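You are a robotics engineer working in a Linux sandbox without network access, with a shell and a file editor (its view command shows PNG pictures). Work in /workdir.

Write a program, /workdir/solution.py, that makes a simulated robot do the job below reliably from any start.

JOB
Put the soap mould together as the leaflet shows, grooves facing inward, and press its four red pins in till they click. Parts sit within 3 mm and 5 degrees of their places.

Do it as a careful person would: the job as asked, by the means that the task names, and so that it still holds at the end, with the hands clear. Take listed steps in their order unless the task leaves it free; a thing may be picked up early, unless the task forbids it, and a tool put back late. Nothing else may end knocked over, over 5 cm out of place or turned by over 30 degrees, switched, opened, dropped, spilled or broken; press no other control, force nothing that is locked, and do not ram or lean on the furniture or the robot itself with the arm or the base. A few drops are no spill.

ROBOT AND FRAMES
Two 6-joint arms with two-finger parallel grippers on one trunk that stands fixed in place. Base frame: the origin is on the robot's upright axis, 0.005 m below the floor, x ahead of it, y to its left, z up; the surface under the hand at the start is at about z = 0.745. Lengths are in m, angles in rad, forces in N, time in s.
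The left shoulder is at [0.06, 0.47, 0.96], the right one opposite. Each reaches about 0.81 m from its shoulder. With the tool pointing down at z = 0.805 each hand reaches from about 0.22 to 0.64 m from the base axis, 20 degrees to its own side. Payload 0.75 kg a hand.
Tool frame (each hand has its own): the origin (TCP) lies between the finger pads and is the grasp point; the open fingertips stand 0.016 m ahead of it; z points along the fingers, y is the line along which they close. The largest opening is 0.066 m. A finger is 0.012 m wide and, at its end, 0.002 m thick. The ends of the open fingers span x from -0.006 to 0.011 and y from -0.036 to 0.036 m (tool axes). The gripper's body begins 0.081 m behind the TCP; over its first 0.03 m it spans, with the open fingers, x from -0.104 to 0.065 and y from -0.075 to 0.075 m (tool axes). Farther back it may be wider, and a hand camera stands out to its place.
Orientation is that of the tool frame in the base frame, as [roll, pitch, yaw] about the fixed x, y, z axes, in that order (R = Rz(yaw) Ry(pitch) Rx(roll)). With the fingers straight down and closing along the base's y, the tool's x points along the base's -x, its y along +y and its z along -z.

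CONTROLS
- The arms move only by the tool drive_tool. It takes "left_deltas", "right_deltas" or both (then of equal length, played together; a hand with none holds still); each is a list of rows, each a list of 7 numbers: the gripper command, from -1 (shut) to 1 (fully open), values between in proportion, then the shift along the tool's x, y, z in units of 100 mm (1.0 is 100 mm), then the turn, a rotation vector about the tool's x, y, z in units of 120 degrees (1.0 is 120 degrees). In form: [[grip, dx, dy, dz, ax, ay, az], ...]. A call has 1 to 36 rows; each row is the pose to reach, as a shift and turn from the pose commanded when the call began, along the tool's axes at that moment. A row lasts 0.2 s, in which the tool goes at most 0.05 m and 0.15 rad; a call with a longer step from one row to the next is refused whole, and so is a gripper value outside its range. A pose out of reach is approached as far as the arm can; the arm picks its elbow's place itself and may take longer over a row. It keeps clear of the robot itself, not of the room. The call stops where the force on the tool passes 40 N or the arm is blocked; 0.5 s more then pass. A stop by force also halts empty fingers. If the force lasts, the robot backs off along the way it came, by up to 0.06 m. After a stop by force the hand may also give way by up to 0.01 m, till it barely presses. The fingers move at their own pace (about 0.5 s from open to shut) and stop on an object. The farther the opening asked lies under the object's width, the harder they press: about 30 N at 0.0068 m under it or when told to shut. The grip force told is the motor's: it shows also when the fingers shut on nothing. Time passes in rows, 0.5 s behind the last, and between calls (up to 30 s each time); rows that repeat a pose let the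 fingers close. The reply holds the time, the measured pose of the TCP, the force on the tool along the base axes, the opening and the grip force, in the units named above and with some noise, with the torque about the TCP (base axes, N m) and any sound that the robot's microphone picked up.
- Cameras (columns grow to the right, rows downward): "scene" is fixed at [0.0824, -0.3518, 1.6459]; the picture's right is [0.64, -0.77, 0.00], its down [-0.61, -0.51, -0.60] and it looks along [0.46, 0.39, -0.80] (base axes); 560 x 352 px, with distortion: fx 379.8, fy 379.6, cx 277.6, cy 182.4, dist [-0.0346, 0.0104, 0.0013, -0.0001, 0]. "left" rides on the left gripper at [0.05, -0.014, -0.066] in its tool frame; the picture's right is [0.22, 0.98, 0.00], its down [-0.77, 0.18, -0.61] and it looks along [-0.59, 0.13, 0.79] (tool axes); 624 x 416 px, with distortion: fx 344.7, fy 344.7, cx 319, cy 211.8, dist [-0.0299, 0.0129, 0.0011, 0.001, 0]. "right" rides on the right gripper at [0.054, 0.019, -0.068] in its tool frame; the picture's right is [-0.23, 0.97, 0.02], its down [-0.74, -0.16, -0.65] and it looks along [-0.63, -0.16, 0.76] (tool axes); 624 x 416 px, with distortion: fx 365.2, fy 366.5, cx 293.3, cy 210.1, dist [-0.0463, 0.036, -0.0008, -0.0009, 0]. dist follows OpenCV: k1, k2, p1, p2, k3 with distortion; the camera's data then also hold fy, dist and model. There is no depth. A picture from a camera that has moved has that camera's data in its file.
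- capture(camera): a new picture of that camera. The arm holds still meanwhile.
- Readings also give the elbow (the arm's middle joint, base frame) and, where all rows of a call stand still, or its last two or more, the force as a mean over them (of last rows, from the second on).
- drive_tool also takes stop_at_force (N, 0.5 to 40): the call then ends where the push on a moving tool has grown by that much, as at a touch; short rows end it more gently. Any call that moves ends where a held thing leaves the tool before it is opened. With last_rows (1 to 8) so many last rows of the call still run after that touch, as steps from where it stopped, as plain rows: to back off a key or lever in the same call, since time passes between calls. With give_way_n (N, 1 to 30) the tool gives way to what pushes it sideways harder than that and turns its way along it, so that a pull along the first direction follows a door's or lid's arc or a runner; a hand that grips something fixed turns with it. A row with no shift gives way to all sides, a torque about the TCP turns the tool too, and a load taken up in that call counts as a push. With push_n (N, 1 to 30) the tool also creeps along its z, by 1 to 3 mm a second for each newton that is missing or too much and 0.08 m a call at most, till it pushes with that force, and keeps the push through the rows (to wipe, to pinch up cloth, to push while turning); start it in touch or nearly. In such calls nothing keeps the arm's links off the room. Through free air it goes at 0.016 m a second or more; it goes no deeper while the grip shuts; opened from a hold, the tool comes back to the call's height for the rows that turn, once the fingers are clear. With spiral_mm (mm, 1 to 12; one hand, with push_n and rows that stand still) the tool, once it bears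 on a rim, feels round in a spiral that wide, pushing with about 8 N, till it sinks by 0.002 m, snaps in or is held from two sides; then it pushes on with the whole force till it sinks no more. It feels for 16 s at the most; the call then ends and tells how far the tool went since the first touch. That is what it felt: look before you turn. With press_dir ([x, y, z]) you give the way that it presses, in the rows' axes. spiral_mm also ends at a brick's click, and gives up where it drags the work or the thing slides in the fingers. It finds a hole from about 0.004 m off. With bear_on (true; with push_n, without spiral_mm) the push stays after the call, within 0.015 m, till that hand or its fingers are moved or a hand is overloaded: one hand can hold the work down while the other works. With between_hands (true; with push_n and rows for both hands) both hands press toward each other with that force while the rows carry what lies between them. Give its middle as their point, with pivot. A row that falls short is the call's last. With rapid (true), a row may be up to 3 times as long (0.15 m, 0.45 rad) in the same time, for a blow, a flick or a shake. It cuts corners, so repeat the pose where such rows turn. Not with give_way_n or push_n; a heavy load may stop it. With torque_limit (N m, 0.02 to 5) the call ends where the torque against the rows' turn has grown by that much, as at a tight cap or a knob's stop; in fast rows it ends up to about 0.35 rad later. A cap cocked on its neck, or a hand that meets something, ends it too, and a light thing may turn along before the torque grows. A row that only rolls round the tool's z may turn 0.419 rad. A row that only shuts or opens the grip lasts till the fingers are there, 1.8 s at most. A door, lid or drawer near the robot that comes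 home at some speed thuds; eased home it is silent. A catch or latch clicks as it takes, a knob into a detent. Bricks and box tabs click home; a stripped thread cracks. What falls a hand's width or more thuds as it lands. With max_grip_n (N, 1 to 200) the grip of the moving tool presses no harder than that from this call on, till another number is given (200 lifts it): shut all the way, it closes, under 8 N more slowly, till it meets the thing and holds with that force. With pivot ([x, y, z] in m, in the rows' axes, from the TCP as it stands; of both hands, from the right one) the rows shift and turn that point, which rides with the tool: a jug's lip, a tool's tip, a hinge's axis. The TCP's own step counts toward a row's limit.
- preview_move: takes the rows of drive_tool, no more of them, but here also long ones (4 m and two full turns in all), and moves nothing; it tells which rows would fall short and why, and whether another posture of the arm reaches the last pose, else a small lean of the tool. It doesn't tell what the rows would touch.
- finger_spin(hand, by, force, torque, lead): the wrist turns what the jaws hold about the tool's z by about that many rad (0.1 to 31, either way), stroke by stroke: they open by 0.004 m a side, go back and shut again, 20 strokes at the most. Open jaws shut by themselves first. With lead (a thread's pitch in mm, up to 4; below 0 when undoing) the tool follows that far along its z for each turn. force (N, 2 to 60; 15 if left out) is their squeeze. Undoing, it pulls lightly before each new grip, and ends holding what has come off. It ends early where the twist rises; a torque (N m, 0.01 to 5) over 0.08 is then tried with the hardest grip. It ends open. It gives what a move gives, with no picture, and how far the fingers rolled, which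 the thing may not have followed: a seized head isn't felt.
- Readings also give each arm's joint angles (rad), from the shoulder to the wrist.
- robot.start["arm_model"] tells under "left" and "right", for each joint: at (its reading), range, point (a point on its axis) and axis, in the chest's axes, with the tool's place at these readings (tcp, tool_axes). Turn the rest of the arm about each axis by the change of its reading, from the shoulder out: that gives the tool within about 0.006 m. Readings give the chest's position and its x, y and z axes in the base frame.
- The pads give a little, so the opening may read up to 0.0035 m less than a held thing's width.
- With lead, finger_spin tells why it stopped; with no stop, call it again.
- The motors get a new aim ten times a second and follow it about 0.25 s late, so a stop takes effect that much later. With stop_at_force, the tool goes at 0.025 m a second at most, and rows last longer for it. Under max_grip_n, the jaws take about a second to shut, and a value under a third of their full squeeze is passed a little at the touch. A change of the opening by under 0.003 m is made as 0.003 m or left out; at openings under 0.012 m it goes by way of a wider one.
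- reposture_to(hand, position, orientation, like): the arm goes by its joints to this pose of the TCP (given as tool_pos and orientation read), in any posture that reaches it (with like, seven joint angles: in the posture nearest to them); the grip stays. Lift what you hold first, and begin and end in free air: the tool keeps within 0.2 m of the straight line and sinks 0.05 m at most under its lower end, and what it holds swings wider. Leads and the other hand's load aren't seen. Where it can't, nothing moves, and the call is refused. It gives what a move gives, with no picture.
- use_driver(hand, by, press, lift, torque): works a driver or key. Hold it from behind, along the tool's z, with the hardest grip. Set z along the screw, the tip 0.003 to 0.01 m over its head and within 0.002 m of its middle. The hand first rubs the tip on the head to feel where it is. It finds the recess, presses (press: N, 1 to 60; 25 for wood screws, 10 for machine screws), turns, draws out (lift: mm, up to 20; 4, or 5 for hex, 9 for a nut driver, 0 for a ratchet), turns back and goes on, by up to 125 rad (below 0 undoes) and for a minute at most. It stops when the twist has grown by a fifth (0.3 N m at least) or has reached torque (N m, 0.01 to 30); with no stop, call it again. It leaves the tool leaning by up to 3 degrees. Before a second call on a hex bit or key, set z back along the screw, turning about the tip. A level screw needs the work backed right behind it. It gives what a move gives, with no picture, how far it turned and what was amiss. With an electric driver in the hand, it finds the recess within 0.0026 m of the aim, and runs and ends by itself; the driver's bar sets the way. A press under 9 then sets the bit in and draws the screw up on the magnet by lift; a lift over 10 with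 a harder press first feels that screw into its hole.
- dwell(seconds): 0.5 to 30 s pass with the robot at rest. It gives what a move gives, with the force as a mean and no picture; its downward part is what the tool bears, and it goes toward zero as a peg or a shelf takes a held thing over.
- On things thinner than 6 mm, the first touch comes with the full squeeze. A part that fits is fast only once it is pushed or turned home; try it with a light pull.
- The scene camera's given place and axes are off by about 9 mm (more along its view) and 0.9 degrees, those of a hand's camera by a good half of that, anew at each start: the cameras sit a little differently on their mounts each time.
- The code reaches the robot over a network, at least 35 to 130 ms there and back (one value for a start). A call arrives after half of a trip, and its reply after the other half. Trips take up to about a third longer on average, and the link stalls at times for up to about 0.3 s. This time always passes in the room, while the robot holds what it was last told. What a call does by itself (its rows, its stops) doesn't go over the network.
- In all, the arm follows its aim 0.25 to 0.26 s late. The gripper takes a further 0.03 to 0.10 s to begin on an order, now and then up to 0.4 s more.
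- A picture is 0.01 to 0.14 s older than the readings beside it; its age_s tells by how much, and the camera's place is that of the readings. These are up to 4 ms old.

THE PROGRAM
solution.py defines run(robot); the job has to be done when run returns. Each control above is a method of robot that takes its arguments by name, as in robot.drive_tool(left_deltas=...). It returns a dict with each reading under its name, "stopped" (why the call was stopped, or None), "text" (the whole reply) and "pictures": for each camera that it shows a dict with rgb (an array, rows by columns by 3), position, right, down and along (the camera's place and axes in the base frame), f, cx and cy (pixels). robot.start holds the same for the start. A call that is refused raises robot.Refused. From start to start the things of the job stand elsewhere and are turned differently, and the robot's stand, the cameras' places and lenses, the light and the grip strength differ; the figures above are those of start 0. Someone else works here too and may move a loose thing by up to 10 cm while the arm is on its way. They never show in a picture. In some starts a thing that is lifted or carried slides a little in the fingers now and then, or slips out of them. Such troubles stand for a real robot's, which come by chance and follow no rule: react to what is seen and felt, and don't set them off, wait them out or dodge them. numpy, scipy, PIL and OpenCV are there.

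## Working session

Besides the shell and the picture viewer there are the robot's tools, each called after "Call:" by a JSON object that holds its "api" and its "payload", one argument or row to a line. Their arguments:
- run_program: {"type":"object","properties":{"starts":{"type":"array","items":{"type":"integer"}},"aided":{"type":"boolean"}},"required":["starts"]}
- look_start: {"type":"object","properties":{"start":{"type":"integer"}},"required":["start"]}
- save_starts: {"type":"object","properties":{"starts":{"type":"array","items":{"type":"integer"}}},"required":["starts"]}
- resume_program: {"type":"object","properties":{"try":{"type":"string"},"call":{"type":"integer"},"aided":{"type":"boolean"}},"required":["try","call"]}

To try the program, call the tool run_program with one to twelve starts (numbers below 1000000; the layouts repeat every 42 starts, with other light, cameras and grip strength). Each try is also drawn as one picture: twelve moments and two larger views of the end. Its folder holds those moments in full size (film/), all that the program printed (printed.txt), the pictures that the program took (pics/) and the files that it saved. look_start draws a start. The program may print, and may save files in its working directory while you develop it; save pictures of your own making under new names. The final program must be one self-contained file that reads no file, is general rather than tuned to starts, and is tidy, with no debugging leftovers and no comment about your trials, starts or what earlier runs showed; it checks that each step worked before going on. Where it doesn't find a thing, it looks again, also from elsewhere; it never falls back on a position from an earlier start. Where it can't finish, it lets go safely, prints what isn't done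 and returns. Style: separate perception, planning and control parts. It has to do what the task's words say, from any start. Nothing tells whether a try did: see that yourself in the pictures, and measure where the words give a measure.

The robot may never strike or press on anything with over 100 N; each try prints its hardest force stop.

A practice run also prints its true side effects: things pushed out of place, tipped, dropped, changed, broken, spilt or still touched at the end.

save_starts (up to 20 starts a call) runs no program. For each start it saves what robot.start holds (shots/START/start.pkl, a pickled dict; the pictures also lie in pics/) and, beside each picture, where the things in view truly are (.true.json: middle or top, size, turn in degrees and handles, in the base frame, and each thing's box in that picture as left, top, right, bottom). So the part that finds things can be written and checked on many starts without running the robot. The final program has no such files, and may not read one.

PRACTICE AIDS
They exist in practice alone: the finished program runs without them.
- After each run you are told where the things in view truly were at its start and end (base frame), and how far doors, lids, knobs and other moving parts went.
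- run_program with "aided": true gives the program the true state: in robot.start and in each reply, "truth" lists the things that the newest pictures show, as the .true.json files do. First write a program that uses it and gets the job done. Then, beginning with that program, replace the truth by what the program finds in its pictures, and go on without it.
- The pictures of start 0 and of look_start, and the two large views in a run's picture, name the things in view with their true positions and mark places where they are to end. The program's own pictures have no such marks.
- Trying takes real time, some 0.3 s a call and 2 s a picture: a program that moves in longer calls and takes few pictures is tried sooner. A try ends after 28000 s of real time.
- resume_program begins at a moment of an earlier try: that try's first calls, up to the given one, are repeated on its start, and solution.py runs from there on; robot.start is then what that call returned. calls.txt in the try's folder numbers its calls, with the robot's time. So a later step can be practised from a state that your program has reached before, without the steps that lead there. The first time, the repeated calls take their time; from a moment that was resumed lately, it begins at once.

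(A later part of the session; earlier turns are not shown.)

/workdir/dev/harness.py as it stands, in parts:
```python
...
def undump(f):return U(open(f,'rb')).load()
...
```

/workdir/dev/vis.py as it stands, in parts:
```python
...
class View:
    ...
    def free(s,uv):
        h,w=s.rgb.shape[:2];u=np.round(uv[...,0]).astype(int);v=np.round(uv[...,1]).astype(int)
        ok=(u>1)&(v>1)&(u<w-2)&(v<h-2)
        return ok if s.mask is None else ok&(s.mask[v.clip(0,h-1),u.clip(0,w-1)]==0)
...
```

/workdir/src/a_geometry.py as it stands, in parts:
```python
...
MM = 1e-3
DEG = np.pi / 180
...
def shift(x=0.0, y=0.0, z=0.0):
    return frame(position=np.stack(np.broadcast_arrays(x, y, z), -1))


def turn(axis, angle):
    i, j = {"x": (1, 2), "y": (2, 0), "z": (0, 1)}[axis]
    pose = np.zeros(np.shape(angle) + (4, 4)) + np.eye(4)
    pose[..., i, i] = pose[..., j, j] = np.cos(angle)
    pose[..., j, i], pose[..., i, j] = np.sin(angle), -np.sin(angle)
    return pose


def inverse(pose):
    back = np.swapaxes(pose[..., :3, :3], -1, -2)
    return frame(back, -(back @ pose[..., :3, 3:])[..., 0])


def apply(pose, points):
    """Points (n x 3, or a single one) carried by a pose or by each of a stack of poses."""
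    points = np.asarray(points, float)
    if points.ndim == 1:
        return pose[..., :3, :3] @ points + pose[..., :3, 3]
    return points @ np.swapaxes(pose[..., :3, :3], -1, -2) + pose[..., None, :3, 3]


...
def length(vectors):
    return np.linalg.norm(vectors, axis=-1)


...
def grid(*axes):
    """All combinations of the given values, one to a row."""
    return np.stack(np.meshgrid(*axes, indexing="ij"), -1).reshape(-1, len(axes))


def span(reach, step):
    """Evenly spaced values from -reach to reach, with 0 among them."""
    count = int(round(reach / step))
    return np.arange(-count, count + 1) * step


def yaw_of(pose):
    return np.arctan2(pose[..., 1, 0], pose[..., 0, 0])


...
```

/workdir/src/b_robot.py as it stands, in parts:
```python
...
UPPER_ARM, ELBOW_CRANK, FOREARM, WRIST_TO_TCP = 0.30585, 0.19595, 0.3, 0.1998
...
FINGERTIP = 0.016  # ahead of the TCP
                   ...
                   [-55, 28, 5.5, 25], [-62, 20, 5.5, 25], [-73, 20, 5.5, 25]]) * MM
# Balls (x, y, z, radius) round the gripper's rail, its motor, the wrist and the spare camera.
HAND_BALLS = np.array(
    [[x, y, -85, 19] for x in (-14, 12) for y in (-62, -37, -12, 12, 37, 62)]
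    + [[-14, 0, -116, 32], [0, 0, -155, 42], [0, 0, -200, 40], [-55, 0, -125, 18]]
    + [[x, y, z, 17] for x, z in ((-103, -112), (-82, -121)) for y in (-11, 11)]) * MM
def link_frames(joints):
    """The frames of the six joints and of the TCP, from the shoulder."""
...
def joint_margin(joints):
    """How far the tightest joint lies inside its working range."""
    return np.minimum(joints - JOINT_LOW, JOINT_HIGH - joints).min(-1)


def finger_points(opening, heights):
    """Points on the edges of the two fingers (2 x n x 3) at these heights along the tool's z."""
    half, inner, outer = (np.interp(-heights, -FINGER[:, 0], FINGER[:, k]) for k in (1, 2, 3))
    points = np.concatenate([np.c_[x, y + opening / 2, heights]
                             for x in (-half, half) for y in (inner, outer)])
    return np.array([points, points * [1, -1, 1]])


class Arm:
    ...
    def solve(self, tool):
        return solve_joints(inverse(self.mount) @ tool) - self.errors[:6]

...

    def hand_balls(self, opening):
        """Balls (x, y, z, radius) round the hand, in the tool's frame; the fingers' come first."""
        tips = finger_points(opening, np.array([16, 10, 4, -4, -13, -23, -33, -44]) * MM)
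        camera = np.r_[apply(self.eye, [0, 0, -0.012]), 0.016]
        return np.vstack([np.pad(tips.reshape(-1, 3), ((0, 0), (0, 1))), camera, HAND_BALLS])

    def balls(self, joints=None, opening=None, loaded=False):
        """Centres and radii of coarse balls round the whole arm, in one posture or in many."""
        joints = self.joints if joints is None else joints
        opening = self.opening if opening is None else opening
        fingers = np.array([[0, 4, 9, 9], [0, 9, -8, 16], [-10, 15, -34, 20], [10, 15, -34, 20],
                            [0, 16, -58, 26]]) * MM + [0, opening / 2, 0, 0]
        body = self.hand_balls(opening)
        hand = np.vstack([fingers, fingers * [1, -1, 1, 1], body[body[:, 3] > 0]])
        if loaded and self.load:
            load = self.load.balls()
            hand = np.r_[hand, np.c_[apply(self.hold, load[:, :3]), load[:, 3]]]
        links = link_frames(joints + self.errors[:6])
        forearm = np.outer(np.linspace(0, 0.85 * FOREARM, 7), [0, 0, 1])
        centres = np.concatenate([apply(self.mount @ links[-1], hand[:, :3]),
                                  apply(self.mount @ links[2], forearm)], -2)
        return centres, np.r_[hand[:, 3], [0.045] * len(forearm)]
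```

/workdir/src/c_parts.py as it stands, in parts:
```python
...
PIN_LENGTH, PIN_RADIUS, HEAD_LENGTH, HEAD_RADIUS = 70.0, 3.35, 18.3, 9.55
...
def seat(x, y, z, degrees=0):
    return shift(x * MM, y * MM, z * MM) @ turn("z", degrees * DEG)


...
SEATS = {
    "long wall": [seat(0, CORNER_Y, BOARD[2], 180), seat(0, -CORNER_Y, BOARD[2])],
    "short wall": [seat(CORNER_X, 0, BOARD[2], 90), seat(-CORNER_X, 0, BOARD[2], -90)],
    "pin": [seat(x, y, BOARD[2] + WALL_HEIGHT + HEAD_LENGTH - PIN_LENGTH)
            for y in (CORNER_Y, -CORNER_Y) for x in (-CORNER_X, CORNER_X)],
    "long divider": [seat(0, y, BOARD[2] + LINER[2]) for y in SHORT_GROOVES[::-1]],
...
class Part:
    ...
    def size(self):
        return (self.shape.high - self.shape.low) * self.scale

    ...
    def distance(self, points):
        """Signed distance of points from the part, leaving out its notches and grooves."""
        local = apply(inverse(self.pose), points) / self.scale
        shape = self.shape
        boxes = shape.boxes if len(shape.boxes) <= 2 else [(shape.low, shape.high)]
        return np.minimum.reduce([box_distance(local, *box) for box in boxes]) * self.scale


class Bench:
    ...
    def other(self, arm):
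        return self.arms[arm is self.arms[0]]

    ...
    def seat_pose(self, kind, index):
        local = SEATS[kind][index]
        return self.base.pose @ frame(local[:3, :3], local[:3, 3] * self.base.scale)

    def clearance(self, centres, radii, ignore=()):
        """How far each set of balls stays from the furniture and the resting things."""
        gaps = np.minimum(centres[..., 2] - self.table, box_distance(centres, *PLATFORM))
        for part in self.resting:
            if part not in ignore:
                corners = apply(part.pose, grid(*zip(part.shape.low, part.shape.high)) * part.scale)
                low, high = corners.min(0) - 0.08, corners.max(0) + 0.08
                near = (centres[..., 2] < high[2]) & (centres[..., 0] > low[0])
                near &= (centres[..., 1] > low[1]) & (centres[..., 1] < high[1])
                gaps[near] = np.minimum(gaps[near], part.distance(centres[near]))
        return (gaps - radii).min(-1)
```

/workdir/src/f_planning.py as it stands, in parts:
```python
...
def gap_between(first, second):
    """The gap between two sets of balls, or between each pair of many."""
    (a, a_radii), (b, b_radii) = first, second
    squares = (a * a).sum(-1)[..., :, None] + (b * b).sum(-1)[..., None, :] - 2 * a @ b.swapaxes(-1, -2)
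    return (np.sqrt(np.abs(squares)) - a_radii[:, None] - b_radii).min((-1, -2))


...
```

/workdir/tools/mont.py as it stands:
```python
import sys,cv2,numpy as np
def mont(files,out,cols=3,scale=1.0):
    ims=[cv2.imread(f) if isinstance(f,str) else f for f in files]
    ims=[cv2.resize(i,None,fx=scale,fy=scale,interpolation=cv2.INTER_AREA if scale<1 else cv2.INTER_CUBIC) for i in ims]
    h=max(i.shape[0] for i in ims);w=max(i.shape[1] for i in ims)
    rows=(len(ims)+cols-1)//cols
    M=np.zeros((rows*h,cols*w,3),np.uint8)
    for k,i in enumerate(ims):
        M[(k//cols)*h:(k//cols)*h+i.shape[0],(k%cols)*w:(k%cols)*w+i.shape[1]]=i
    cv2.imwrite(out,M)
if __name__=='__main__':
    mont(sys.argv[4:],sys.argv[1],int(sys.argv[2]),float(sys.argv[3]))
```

View /workdir/tmp/m2.png

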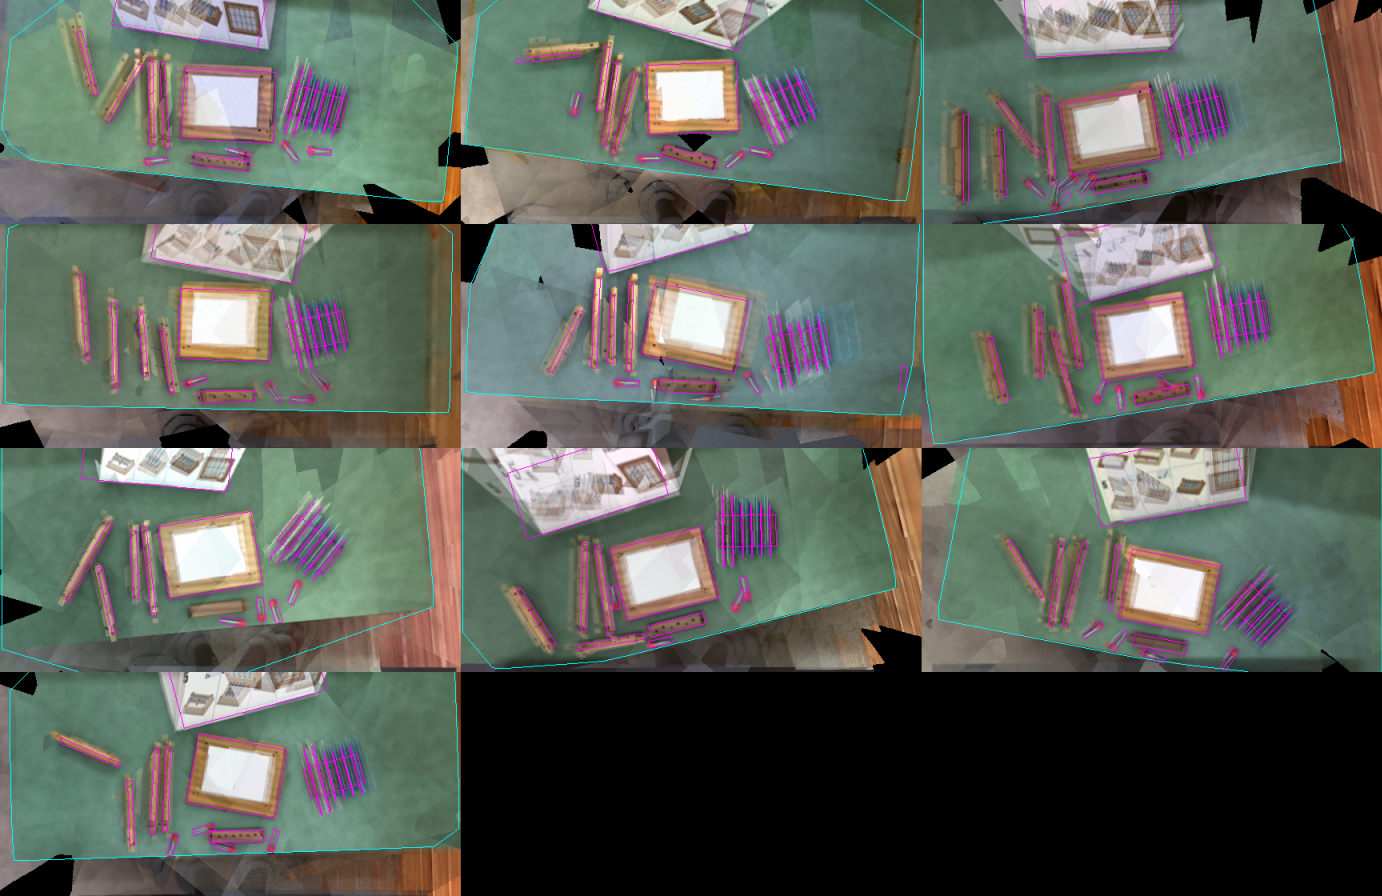

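```bash
cd /workdir; python - <<'E'
p='src/b_robot.py';s=open(p).read()
old=s[s.index("    def hand_balls(self, opening):"):]
new='''    def hand_balls(self, opening):
        """Balls (x, y, z, radius) round the hand, in the tool's frame; the fingers' come first."""
        fingers = FINGER_BALLS + [0, opening / 2, 0, 0]
        camera = np.r_[apply(self.eye, [0, 0, -0.012]), 0.016]
        return np.vstack([fingers, fingers * [1, -1, 1, 1], camera, HAND_BALLS])

    def balls(self, joints=None, opening=None, loaded=False):
        """Centres and radii of coarse balls round the whole arm, in one posture or in many."""
        joints = self.joints if joints is None else joints
        hand = self.hand_balls(self.opening if opening is None else opening)
        if loaded and self.load:
            load = self.load.balls()
            hand = np.r_[hand, np.c_[apply(self.hold, load[:, :3]), load[:, 3]]]
        links = link_frames(joints + self.errors[:6])
        forearm = np.outer(np.linspace(0, 0.85 * FOREARM, 7), [0, 0, 1])
        centres = np.concatenate([apply(self.mount @ links[-1], hand[:, :3]),
                                  apply(self.mount @ links[2], forearm)], -2)
        return centres, np.r_[hand[:, 3], [0.045] * len(forearm)]
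'''
s=s.replace(old,new)
s=s.replace('''# Balls (x, y, z, radius) round the gripper's rail''','''FINGER_BALLS = np.array([[0, 2, 10, 8], [0, 4, -1, 12], [0, 7, -15, 17], [-10, 11, -34, 18],
                         [10, 11, -34, 18], [0, 14, -58, 26]]) * MM
# Balls (x, y, z, radius) round the gripper's rail''')
open(p,'w').write(s)
E
cat > src/g_routes.py <<'E'
# ==================================================================================================
# Planning: grasps, and the route of a part from the table to its seat
# ==================================================================================================

HOVER = 0.06  # how far over a grasp or a seat the straight moves begin
HAND_OVER_COST = 4.0
LEANS = np.array([0, 4, 7, 10, 13]) * DEG  # a long wall let go at such a lean settles upright
FINGER_LEVELS = np.array([16, 12, 8, 4, 0, -5, -10, -16, -23, -32, -42, -52]) * MM


@dataclass
class Grasps:
    """Ways to hold a part: the TCP's poses in the part's frame, the widths gripped, and costs."""
    poses: np.ndarray
    widths: np.ndarray
    costs: np.ndarray

    def __getitem__(self, index):
        return Grasps(self.poses[index], self.widths[index], self.costs[index])

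    def best(self, extra_costs, count):
        """A varied choice of those that are cheapest with these costs added."""
        costs, chosen = self.costs + extra_costs, []
        marks, crowding = apply(self.poses, [[0, 0, 0], [0.05, 0, -0.1]]).reshape(-1, 6), 0
        while len(chosen) < count and np.isfinite((costs + crowding).min()):
            chosen.append(np.argmin(costs + crowding))
            crowding = np.maximum(crowding, 2 - length(marks - marks[chosen[-1]]) / 0.03)
            crowding[chosen] = np.inf
        return Grasps(self.poses, self.widths, costs)[np.array(chosen, int)]


def bar_grasps(part):
    """Grasps over any long edge or face of a wall or divider, tilted along its length."""
    size_x, size_y, size_z = part.size
    places, tilts = span(size_x / 2 - 0.032, 0.014), np.array([-41, -35, -27, -15, 0, 15, 27, 35, 41])
    across = grid(places, tilts, (0, 180), [0], (0.021, 0.014), [size_y], [size_z])
    below = grid(span(0.04, 0.04), (-50, -25, 0, 25, 50), (0, 180), [180], [0.015], [size_y], [size_z])
    flat = grid(span(0.04, 0.04), (-20, 0, 20), (0, 180), (-90, 90), [min(size_y, 0.011)], [size_z], [size_y])
    place, tilt, flip, roll, depth, width, height = np.vstack([across, below, flat]).T
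    poses = (shift(place, 0, size_z / 2) @ turn("x", roll * DEG) @ shift(z=height / 2 - depth)
             @ turn("y", np.pi + tilt * DEG) @ turn("z", flip * DEG) @ shift(z=-FINGERTIP))
    lever = 0.055 if "wall" in part.kind else 0.06
    return Grasps(poses, width, (place / lever) ** 2 + (tilt / 50) ** 2 + 0.7 * (depth < 0.02))


def pin_grasps(part):
    """Grasps on the head, which serve to set the pin, and on the shaft, which serve to pass it on."""
    heights = np.array([PIN_LENGTH - HEAD_LENGTH / 2, 32, 22]) * MM * part.scale
    height, tilt, flip, roll = grid(heights, (0, 25, 40, 48, 54, 60, 72, 85, 100, 115, 130), (0, 180),
                                    (0, 90, 180, 270)).T
    head = height == heights[0]
    poses = (shift(z=height) @ turn("z", roll * DEG) @ turn("y", np.pi + tilt * DEG) @ turn("z", flip * DEG)
             @ shift(z=np.where(head, 0.005, 0.0035) - FINGERTIP))
    return Grasps(poses, 2 * np.where(head, HEAD_RADIUS, PIN_RADIUS) * MM * part.scale, 1.0 * ~head)


def grasps_of(part):
    return pin_grasps(part) if part.kind == "pin" else bar_grasps(part)


def shortage(value, enough, least):
    """A cost that grows to 1 as a value falls from enough to the least that will do."""
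    return np.where(value < least, np.inf, (np.maximum(enough - value, 0) / (enough - least)) ** 2)


def reach_costs(arm, tools, margin):
    """Costs of the postures for these tool poses and for hovering over them."""
    costs = [shortage(joint_margin(arm.solve(shift(z=z) @ tools)), 0.35, margin) for z in (0, HOVER + 0.03)]
    return 1.5 * np.maximum(*costs)


def body_costs(bench, arm, tools, least):
    centres, radii = arm.balls(arm.solve(tools))
    body = slice(2 * len(FINGER_BALLS), None)
    return shortage(bench.clearance(centres[:, body], radii[body]), 0.022, least)


def finger_room(bench, tools, openings, ignore, levels=FINGER_LEVELS):
    """How far the fingers stay from the things near them as they come straight down to these poses."""
    points = finger_points(0, levels).reshape(-1, 3)
    outward = np.outer(np.repeat([0.5, -0.5], len(points) // 2), [0, 1, 0])
    points = apply(tools, points + openings[:, None, None] * outward)
    points = np.concatenate([points + [0, 0, z] for z in (0, 0.008, 0.02, 0.035)], 1)
    return bench.clearance(points, 0, ignore, table=False)


def pick_openings(bench, part, tools, widths):
    """For each grasp, the opening that best clears the part and its neighbours, and a cost."""
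    margins, costs = np.array([0.007, 0.005, 0.0035, 0.0025]), []
    for margin in margins:
        tips = finger_room(bench, tools, widths + 2 * margin, [part], FINGER_LEVELS[:1])
        flanks = finger_room(bench, tools, widths + 2 * margin, [part])
        costs.append(3 * shortage(margin, 0.007, 0.002) + 4 * shortage(tips, 0.006, 0)
                     + 6 * shortage(flanks, 0.004, -0.009))
    return widths + 2 * margins[np.argmin(costs, 0)], np.min(costs, 0)


def pick_costs(bench, arm, part, grasps, margin=0.1):
    tools = part.pose @ grasps.poses
    costs = reach_costs(arm, tools, margin)
    lowest = apply(tools, finger_points(0.02, FINGER_LEVELS[:1]).reshape(-1, 3))[..., 2].min(1)
    costs += shortage(lowest - bench.table, 0.0015, -0.001) + shortage(-np.abs(tools[:, 2, 1]), -0.1, -0.75)
    if (left := np.isfinite(costs)).any():
        costs[left] += body_costs(bench, arm, tools[left], 0.005)
    if (left := np.isfinite(costs)).any():
        costs[left] += pick_openings(bench, part, tools[left], grasps.widths[left])[1]
    return costs


def seat_variants(part):
    """The poses, from its seat, in which a part may be let go; and their costs."""
    if part.kind == "long wall":
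        edge = shift(y=part.size[1] / 2)
        return edge @ turn("x", -LEANS) @ inverse(edge), (LEANS > 0) + (LEANS / (8 * DEG)) ** 2
    steps = {"short wall": 1, "pin": 24}.get(part.kind, 2)
    return turn("z", np.arange(steps) * 2 * np.pi / steps), np.zeros(steps)


def place_costs(bench, arm, part, index, grasps, margin=0.1):
    """Costs (variants x grasps) of setting a part into a seat."""
    variants, extra = seat_variants(part)
    proud = shift(z=0.006 * (part.kind == "pin"))
    tools = ((proud @ bench.seat_pose(part.kind, index) @ variants)[:, None] @ grasps.poses).reshape(-1, 4, 4)
    costs = np.where(tools[:, 2, 2] < -0.35, np.repeat(extra, len(grasps.poses)) + 1 + tools[:, 2, 2], np.inf)
    if (left := np.isfinite(costs)).any():
        costs[left] += reach_costs(arm, tools[left], margin)
    if (left := np.isfinite(costs)).any():
        costs[left] += body_costs(bench, arm, tools[left], 0.06 * margin)
    if (left := np.isfinite(costs)).any():
        openings = np.tile(grasps.widths, len(variants))[left] + 0.012
        costs[left] += shortage(finger_room(bench, tools[left], openings, [part]), 0.008, 0.035 * margin)
    return costs.reshape(len(variants), -1)


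def meeting_poses(bench, part):
    """Poses between the arms at which a part may change hands."""
    angles = grid(np.arange(0, 360, 30), (-90, -45, 0, 45, 90), np.arange(0, 360, 45)) * DEG
    angles = angles[(np.abs(angles[:, 1]) < 1) | (angles[:, 2] == 0)]
    attitudes = turn("z", angles[:, 0]) @ turn("y", angles[:, 1]) @ turn("x", angles[:, 2])
    places = shift(*grid([0.38], (-0.07, 0.07), [bench.table + 0.17]).T)
    return (places[:, None] @ attitudes @ shift(z=-part.size[2] / 2)).reshape(-1, 4, 4)


def meeting_costs(bench, arm, grasps, poses):
    """Costs (grasps x poses) of holding a part at meeting poses, and of drawing back from them."""
    tools = poses @ grasps.poses[:, None]
    costs = np.where(tools[..., 2, 2] < 0.15, 1 + tools[..., 2, 2], np.inf)
    for back in (0, HOVER):
        left = np.isfinite(costs)
        costs[left] += shortage(joint_margin(arm.solve(tools[left] @ shift(z=-back))), 0.5, 0.2)
    hand, left = arm.hand_balls(0.04), np.isfinite(costs)
    lowest = (apply(tools[left], hand[:, :3])[..., 2] - hand[:, 3]).min(1)
    costs[left] += shortage(lowest - bench.table, 0.12, 0.06)
    return costs


def hand_over_costs(bench, part, giver, given, taken):
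    """Costs (given x taken grasps) of passing a part to the other hand."""
    poses, hands, ease = meeting_poses(bench, part), [], []
    for arm, grasps in ((giver, given), (bench.other(giver), taken)):
        balls = np.array([arm.hand_balls(width + 0.014) for width in grasps.widths])
        hands.append((apply(grasps.poses, balls[..., :3]), balls[0, :, 3]))
        ease.append(meeting_costs(bench, arm, grasps, poses))
    gaps = np.array([gap_between((centres, hands[0][1]), hands[1]) for centres in hands[0][0]])
    best = np.array([(row + ease[1]).min(1) for row in ease[0]])
    return HAND_OVER_COST + 2 * shortage(gaps, 0.03, 0.008) + 0.3 * best


@dataclass
class Route:
    """The hands and grasps by which a part goes to a seat."""
    cost: float
    part: Part = None
    index: int = None
    holds: tuple = ()  # (arm, grasp) in turn


def plan_route(bench, part, index, most_hand_overs, bound=np.inf):
    """The cheapest route from where the part is, on the table or in a hand, if any is under the bound."""
    grasps, sources, sinks, best = grasps_of(part), {}, {}, Route(bound)
    holder = next((arm for arm in bench.arms if arm.load is part), None)
    for arm in bench.arms:
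        own = grasps[arm.clears(part, grasps.poses)]
        placing = place_costs(bench, arm, part, index, own).min(0)
        sinks[arm] = own.best(placing, 30)
        if arm is holder:
            own = Grasps(inverse(arm.hold)[None], np.array([arm.opening + 0.002]), np.zeros(1))
            picking, placing = 0, place_costs(bench, arm, part, index, own, margin=0.03).min(0)
        else:
            picking = np.inf if holder else pick_costs(bench, arm, part, own)
        sources[arm], direct = own.best(picking, 30), own.best(picking + placing, 1)
        if direct.costs.size and direct.costs[0] < best.cost:
            best = Route(direct.costs[0], part, index, [(arm, direct[0])])
    for count, arm in itertools.product(range(1, most_hand_overs + 1), bench.arms):
        hands = [arm, bench.other(arm), arm][:count + 1]
        first, last = sources[arm], sinks[hands[-1]]
        if first.costs.min(initial=np.inf) + last.costs.min(initial=np.inf) + count * HAND_OVER_COST >= best.cost:
            continue
        between = [grasps[hands[1].clears(part, grasps.poses)].best(0, 100)] if count == 2 else []
        stages, costs, chains = [first, *between, last], first.costs, [[k] for k in range(len(first.costs))]
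        for giver, given, taken in zip(hands, stages, stages[1:]):
            table = costs[:, None] + hand_over_costs(bench, part, giver, given, taken) + taken.costs
            costs, chains = table.min(0), [chains[j] + [k] for k, j in enumerate(table.argmin(0))]
        if costs.min() < best.cost:
            holds = [(hand, stage[k]) for hand, stage, k in zip(hands, stages, chains[costs.argmin()])]
            best = Route(costs.min(), part, index, holds)
    return best
E
python - <<'E'
p='/workdir/src/b_robot.py';s=open(p).read()
s=s.replace('''    def balls(self, joints=None, opening=None, loaded''','''    def clears(self, part, grasps):
        """For which grasps, given in the part's frame, the hand's body stays off the part."""
        body = self.hand_balls(0)[2 * len(FINGER_BALLS):]
        return (part.distance(apply(part.pose @ grasps, body[:, :3])) - body[:, 3]).min(1) > 0.004

    def balls(self, joints=None, opening=None, loaded''')
open(p,'w').write(s)
p='/workdir/src/c_parts.py';s=open(p).read()
s=s.replace('''radii, ignore=()):''','''radii, ignore=(), table=True):''').replace("gaps = np.minimum(centres[..., 2] - self.table, box","gaps = np.minimum(centres[..., 2] - self.table if table else 1.0, box")
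open(p,'w').write(s)
E
cat >> dev/harness.py <<'E'
def gdesc(part,g):
    P=g.poses;tip=P[:3,3]+.016*P[:3,2]
    if part.kind=='pin':return f"h{tip[2]*1e3:.0f} a{np.degrees(np.arccos(-P[2,2])):.0f}{'u' if P[2,0]>0 else 'd'}"
    return f"x{tip[0]*1e3:.0f} z{tip[2]*1e3:.0f} t{np.degrees(np.arctan2(-P[0,2],-P[2,2])):.0f}{'u' if P[2,0]>0 else 'd'}"+(' flat' if abs(P[2,1])>.5 else '')
def rdesc(r):return f"{r.cost:.1f} "+(f"{r.part.kind}>{r.index} "+' > '.join(a.side[0].upper()+' '+gdesc(r.part,g) for a,g in r.holds) if r.part else '')
E
cat > dev/t_route.py <<'E'
from load import *
from harness import rdesc
for f in sorted(glob.glob('/workdir/runs/01*/found.pkl')):
    if len(sys.argv)>1 and f.split('start')[1].split('/')[0] not in sys.argv[1:]:continue
    b=undump(f).bench;print(f[-20:],b.base.pose[:3,3],yaw_of(b.base.pose)/DEG)
    for kind,seats in SEATS.items():
        for i in range(len(seats)):
            t=time.time();best=Route(np.inf);free=[p for p in b.parts if p.kind==kind and p.seat is None]
            for p in free:
                r=plan_route(b,p,i,2,best.cost)
                if r.part:best=r
            lean=''
            if best.part and kind=='long wall':a,g=best.holds[-1];lean=LEANS[place_costs(b,a,best.part,i,g[None]).argmin()]/DEG
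            print('   ',kind if not best.part else '',rdesc(best),lean,f'({time.time()-t:.1f}s)')
            if free:p=best.part or free[0];p.seat=i;p.pose=b.seat_pose(kind,i)
E
export OPENBLAS_NUM_THREADS=1; python dev/t_route.py 0 11 6
```

```text
010_start0/found.pkl [0.53 0.   0.74] -92.75999748854441
     11.2 long wall>0 L x14 z21 t-0d > R x-84 z21 t-35d 10.0 (0.6s)
     0.4 long wall>1 L x-14 z21 t-15d 0.0 (0.4s)
     5.8 short wall>0 L x42 z21 t15u > R x-14 z21 t-35d  (0.2s)
     1.1 short wall>1 L x28 z21 t-0d  (0.1s)
     0.8 pin>0 L h57 a40u  (0.4s)
     2.4 pin>1 R h57 a48u  (0.3s)
     5.5 pin>2 R h22 a85d > L h56 a0d  (0.8s)
     6.6 pin>3 L h22 a100d > R h56 a0d  (0.4s)
     3.3 long divider>0 R x56 z23 t35d  (0.4s)
     1.7 long divider>1 R x56 z16 t27d  (0.2s)
     6.3 short divider>0 R x14 z23 t41d > L x-42 z16 t-15u  (0.7s)
     7.0 short divider>1 R x28 z16 t15u > L x-42 z23 t-27d  (0.4s)
     3.3 short divider>2 R x42 z23 t27u  (0.2s)
     1.4 short divider>3 R x-42 z16 t-15d  (0.1s)
11_start11/found.pkl [0.54 0.02 0.74] -91.82990213292737
     13.6 long wall>0 L x0 z21 t-0d > R x-98 z28 t-35d 13.0 (0.1s)
     1.2 long wall>1 L x0 z21 t-15u 0.0 (0.2s)
     5.3 short wall>0 L x14 z21 t27u > R x-28 z21 t-27d  (0.4s)
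     0.2 short wall>1 L x0 z21 t15u  (0.1s)
     6.1 pin>0 R h22 a100u > L h57 a40u  (0.4s)
     6.3 pin>1 L h22 a85u > R h57 a40d  (0.4s)
     5.5 pin>2 R h22 a85u > L h55 a0d  (0.7s)
     6.4 pin>3 R h22 a85d > L h57 a40d  (0.3s)
    long divider inf   (0.2s)
     3.0 long divider>1 R x-70 z16 t-15d  (0.1s)
     8.2 short divider>0 R x-14 z16 t-15d > L x42 z23 t27u  (0.4s)
     8.5 short divider>1 R x-14 z16 t-15d > L x42 z23 t27u  (0.2s)
     9.8 short divider>2 R x-14 z16 t-15d > L x42 z23 t27u  (0.1s)
     2.3 short divider>3 R x-42 z16 t-15d  (0.1s)
011_start6/found.pkl [ 0.41 -0.06  0.73] -100.86181093445406
     5.6 long wall>0 L x42 z20 t27u 10.0 (0.6s)
     0.5 long wall>1 L x-28 z20 t-0d 0.0 (0.5s)
     5.2 short wall>0 L x28 z20 t41d > R x-14 z20 t-15u  (0.4s)
     0.1 short wall>1 L x0 z20 t15u  (0.2s)
     1.4 pin>0 L h57 a60d  (0.5s)
     0.8 pin>1 R h57 a60d  (1.2s)
     5.7 pin>2 L h21 a85u > R h55 a25u  (0.8s)
    pin inf   (0.3s)
     0.1 long divider>0 R x-14 z15 t-0d  (0.7s)
     0.0 long divider>1 R x0 z15 t-0d  (0.4s)
     1.4 short divider>0 R x-42 z15 t-15u  (0.8s)
     0.4 short divider>1 R x0 z15 t-0d  (0.6s)
     0.1 short divider>2 R x0 z15 t-0d  (0.4s)
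     0.4 short divider>3 R x0 z15 t-0d  (0.2s)
```

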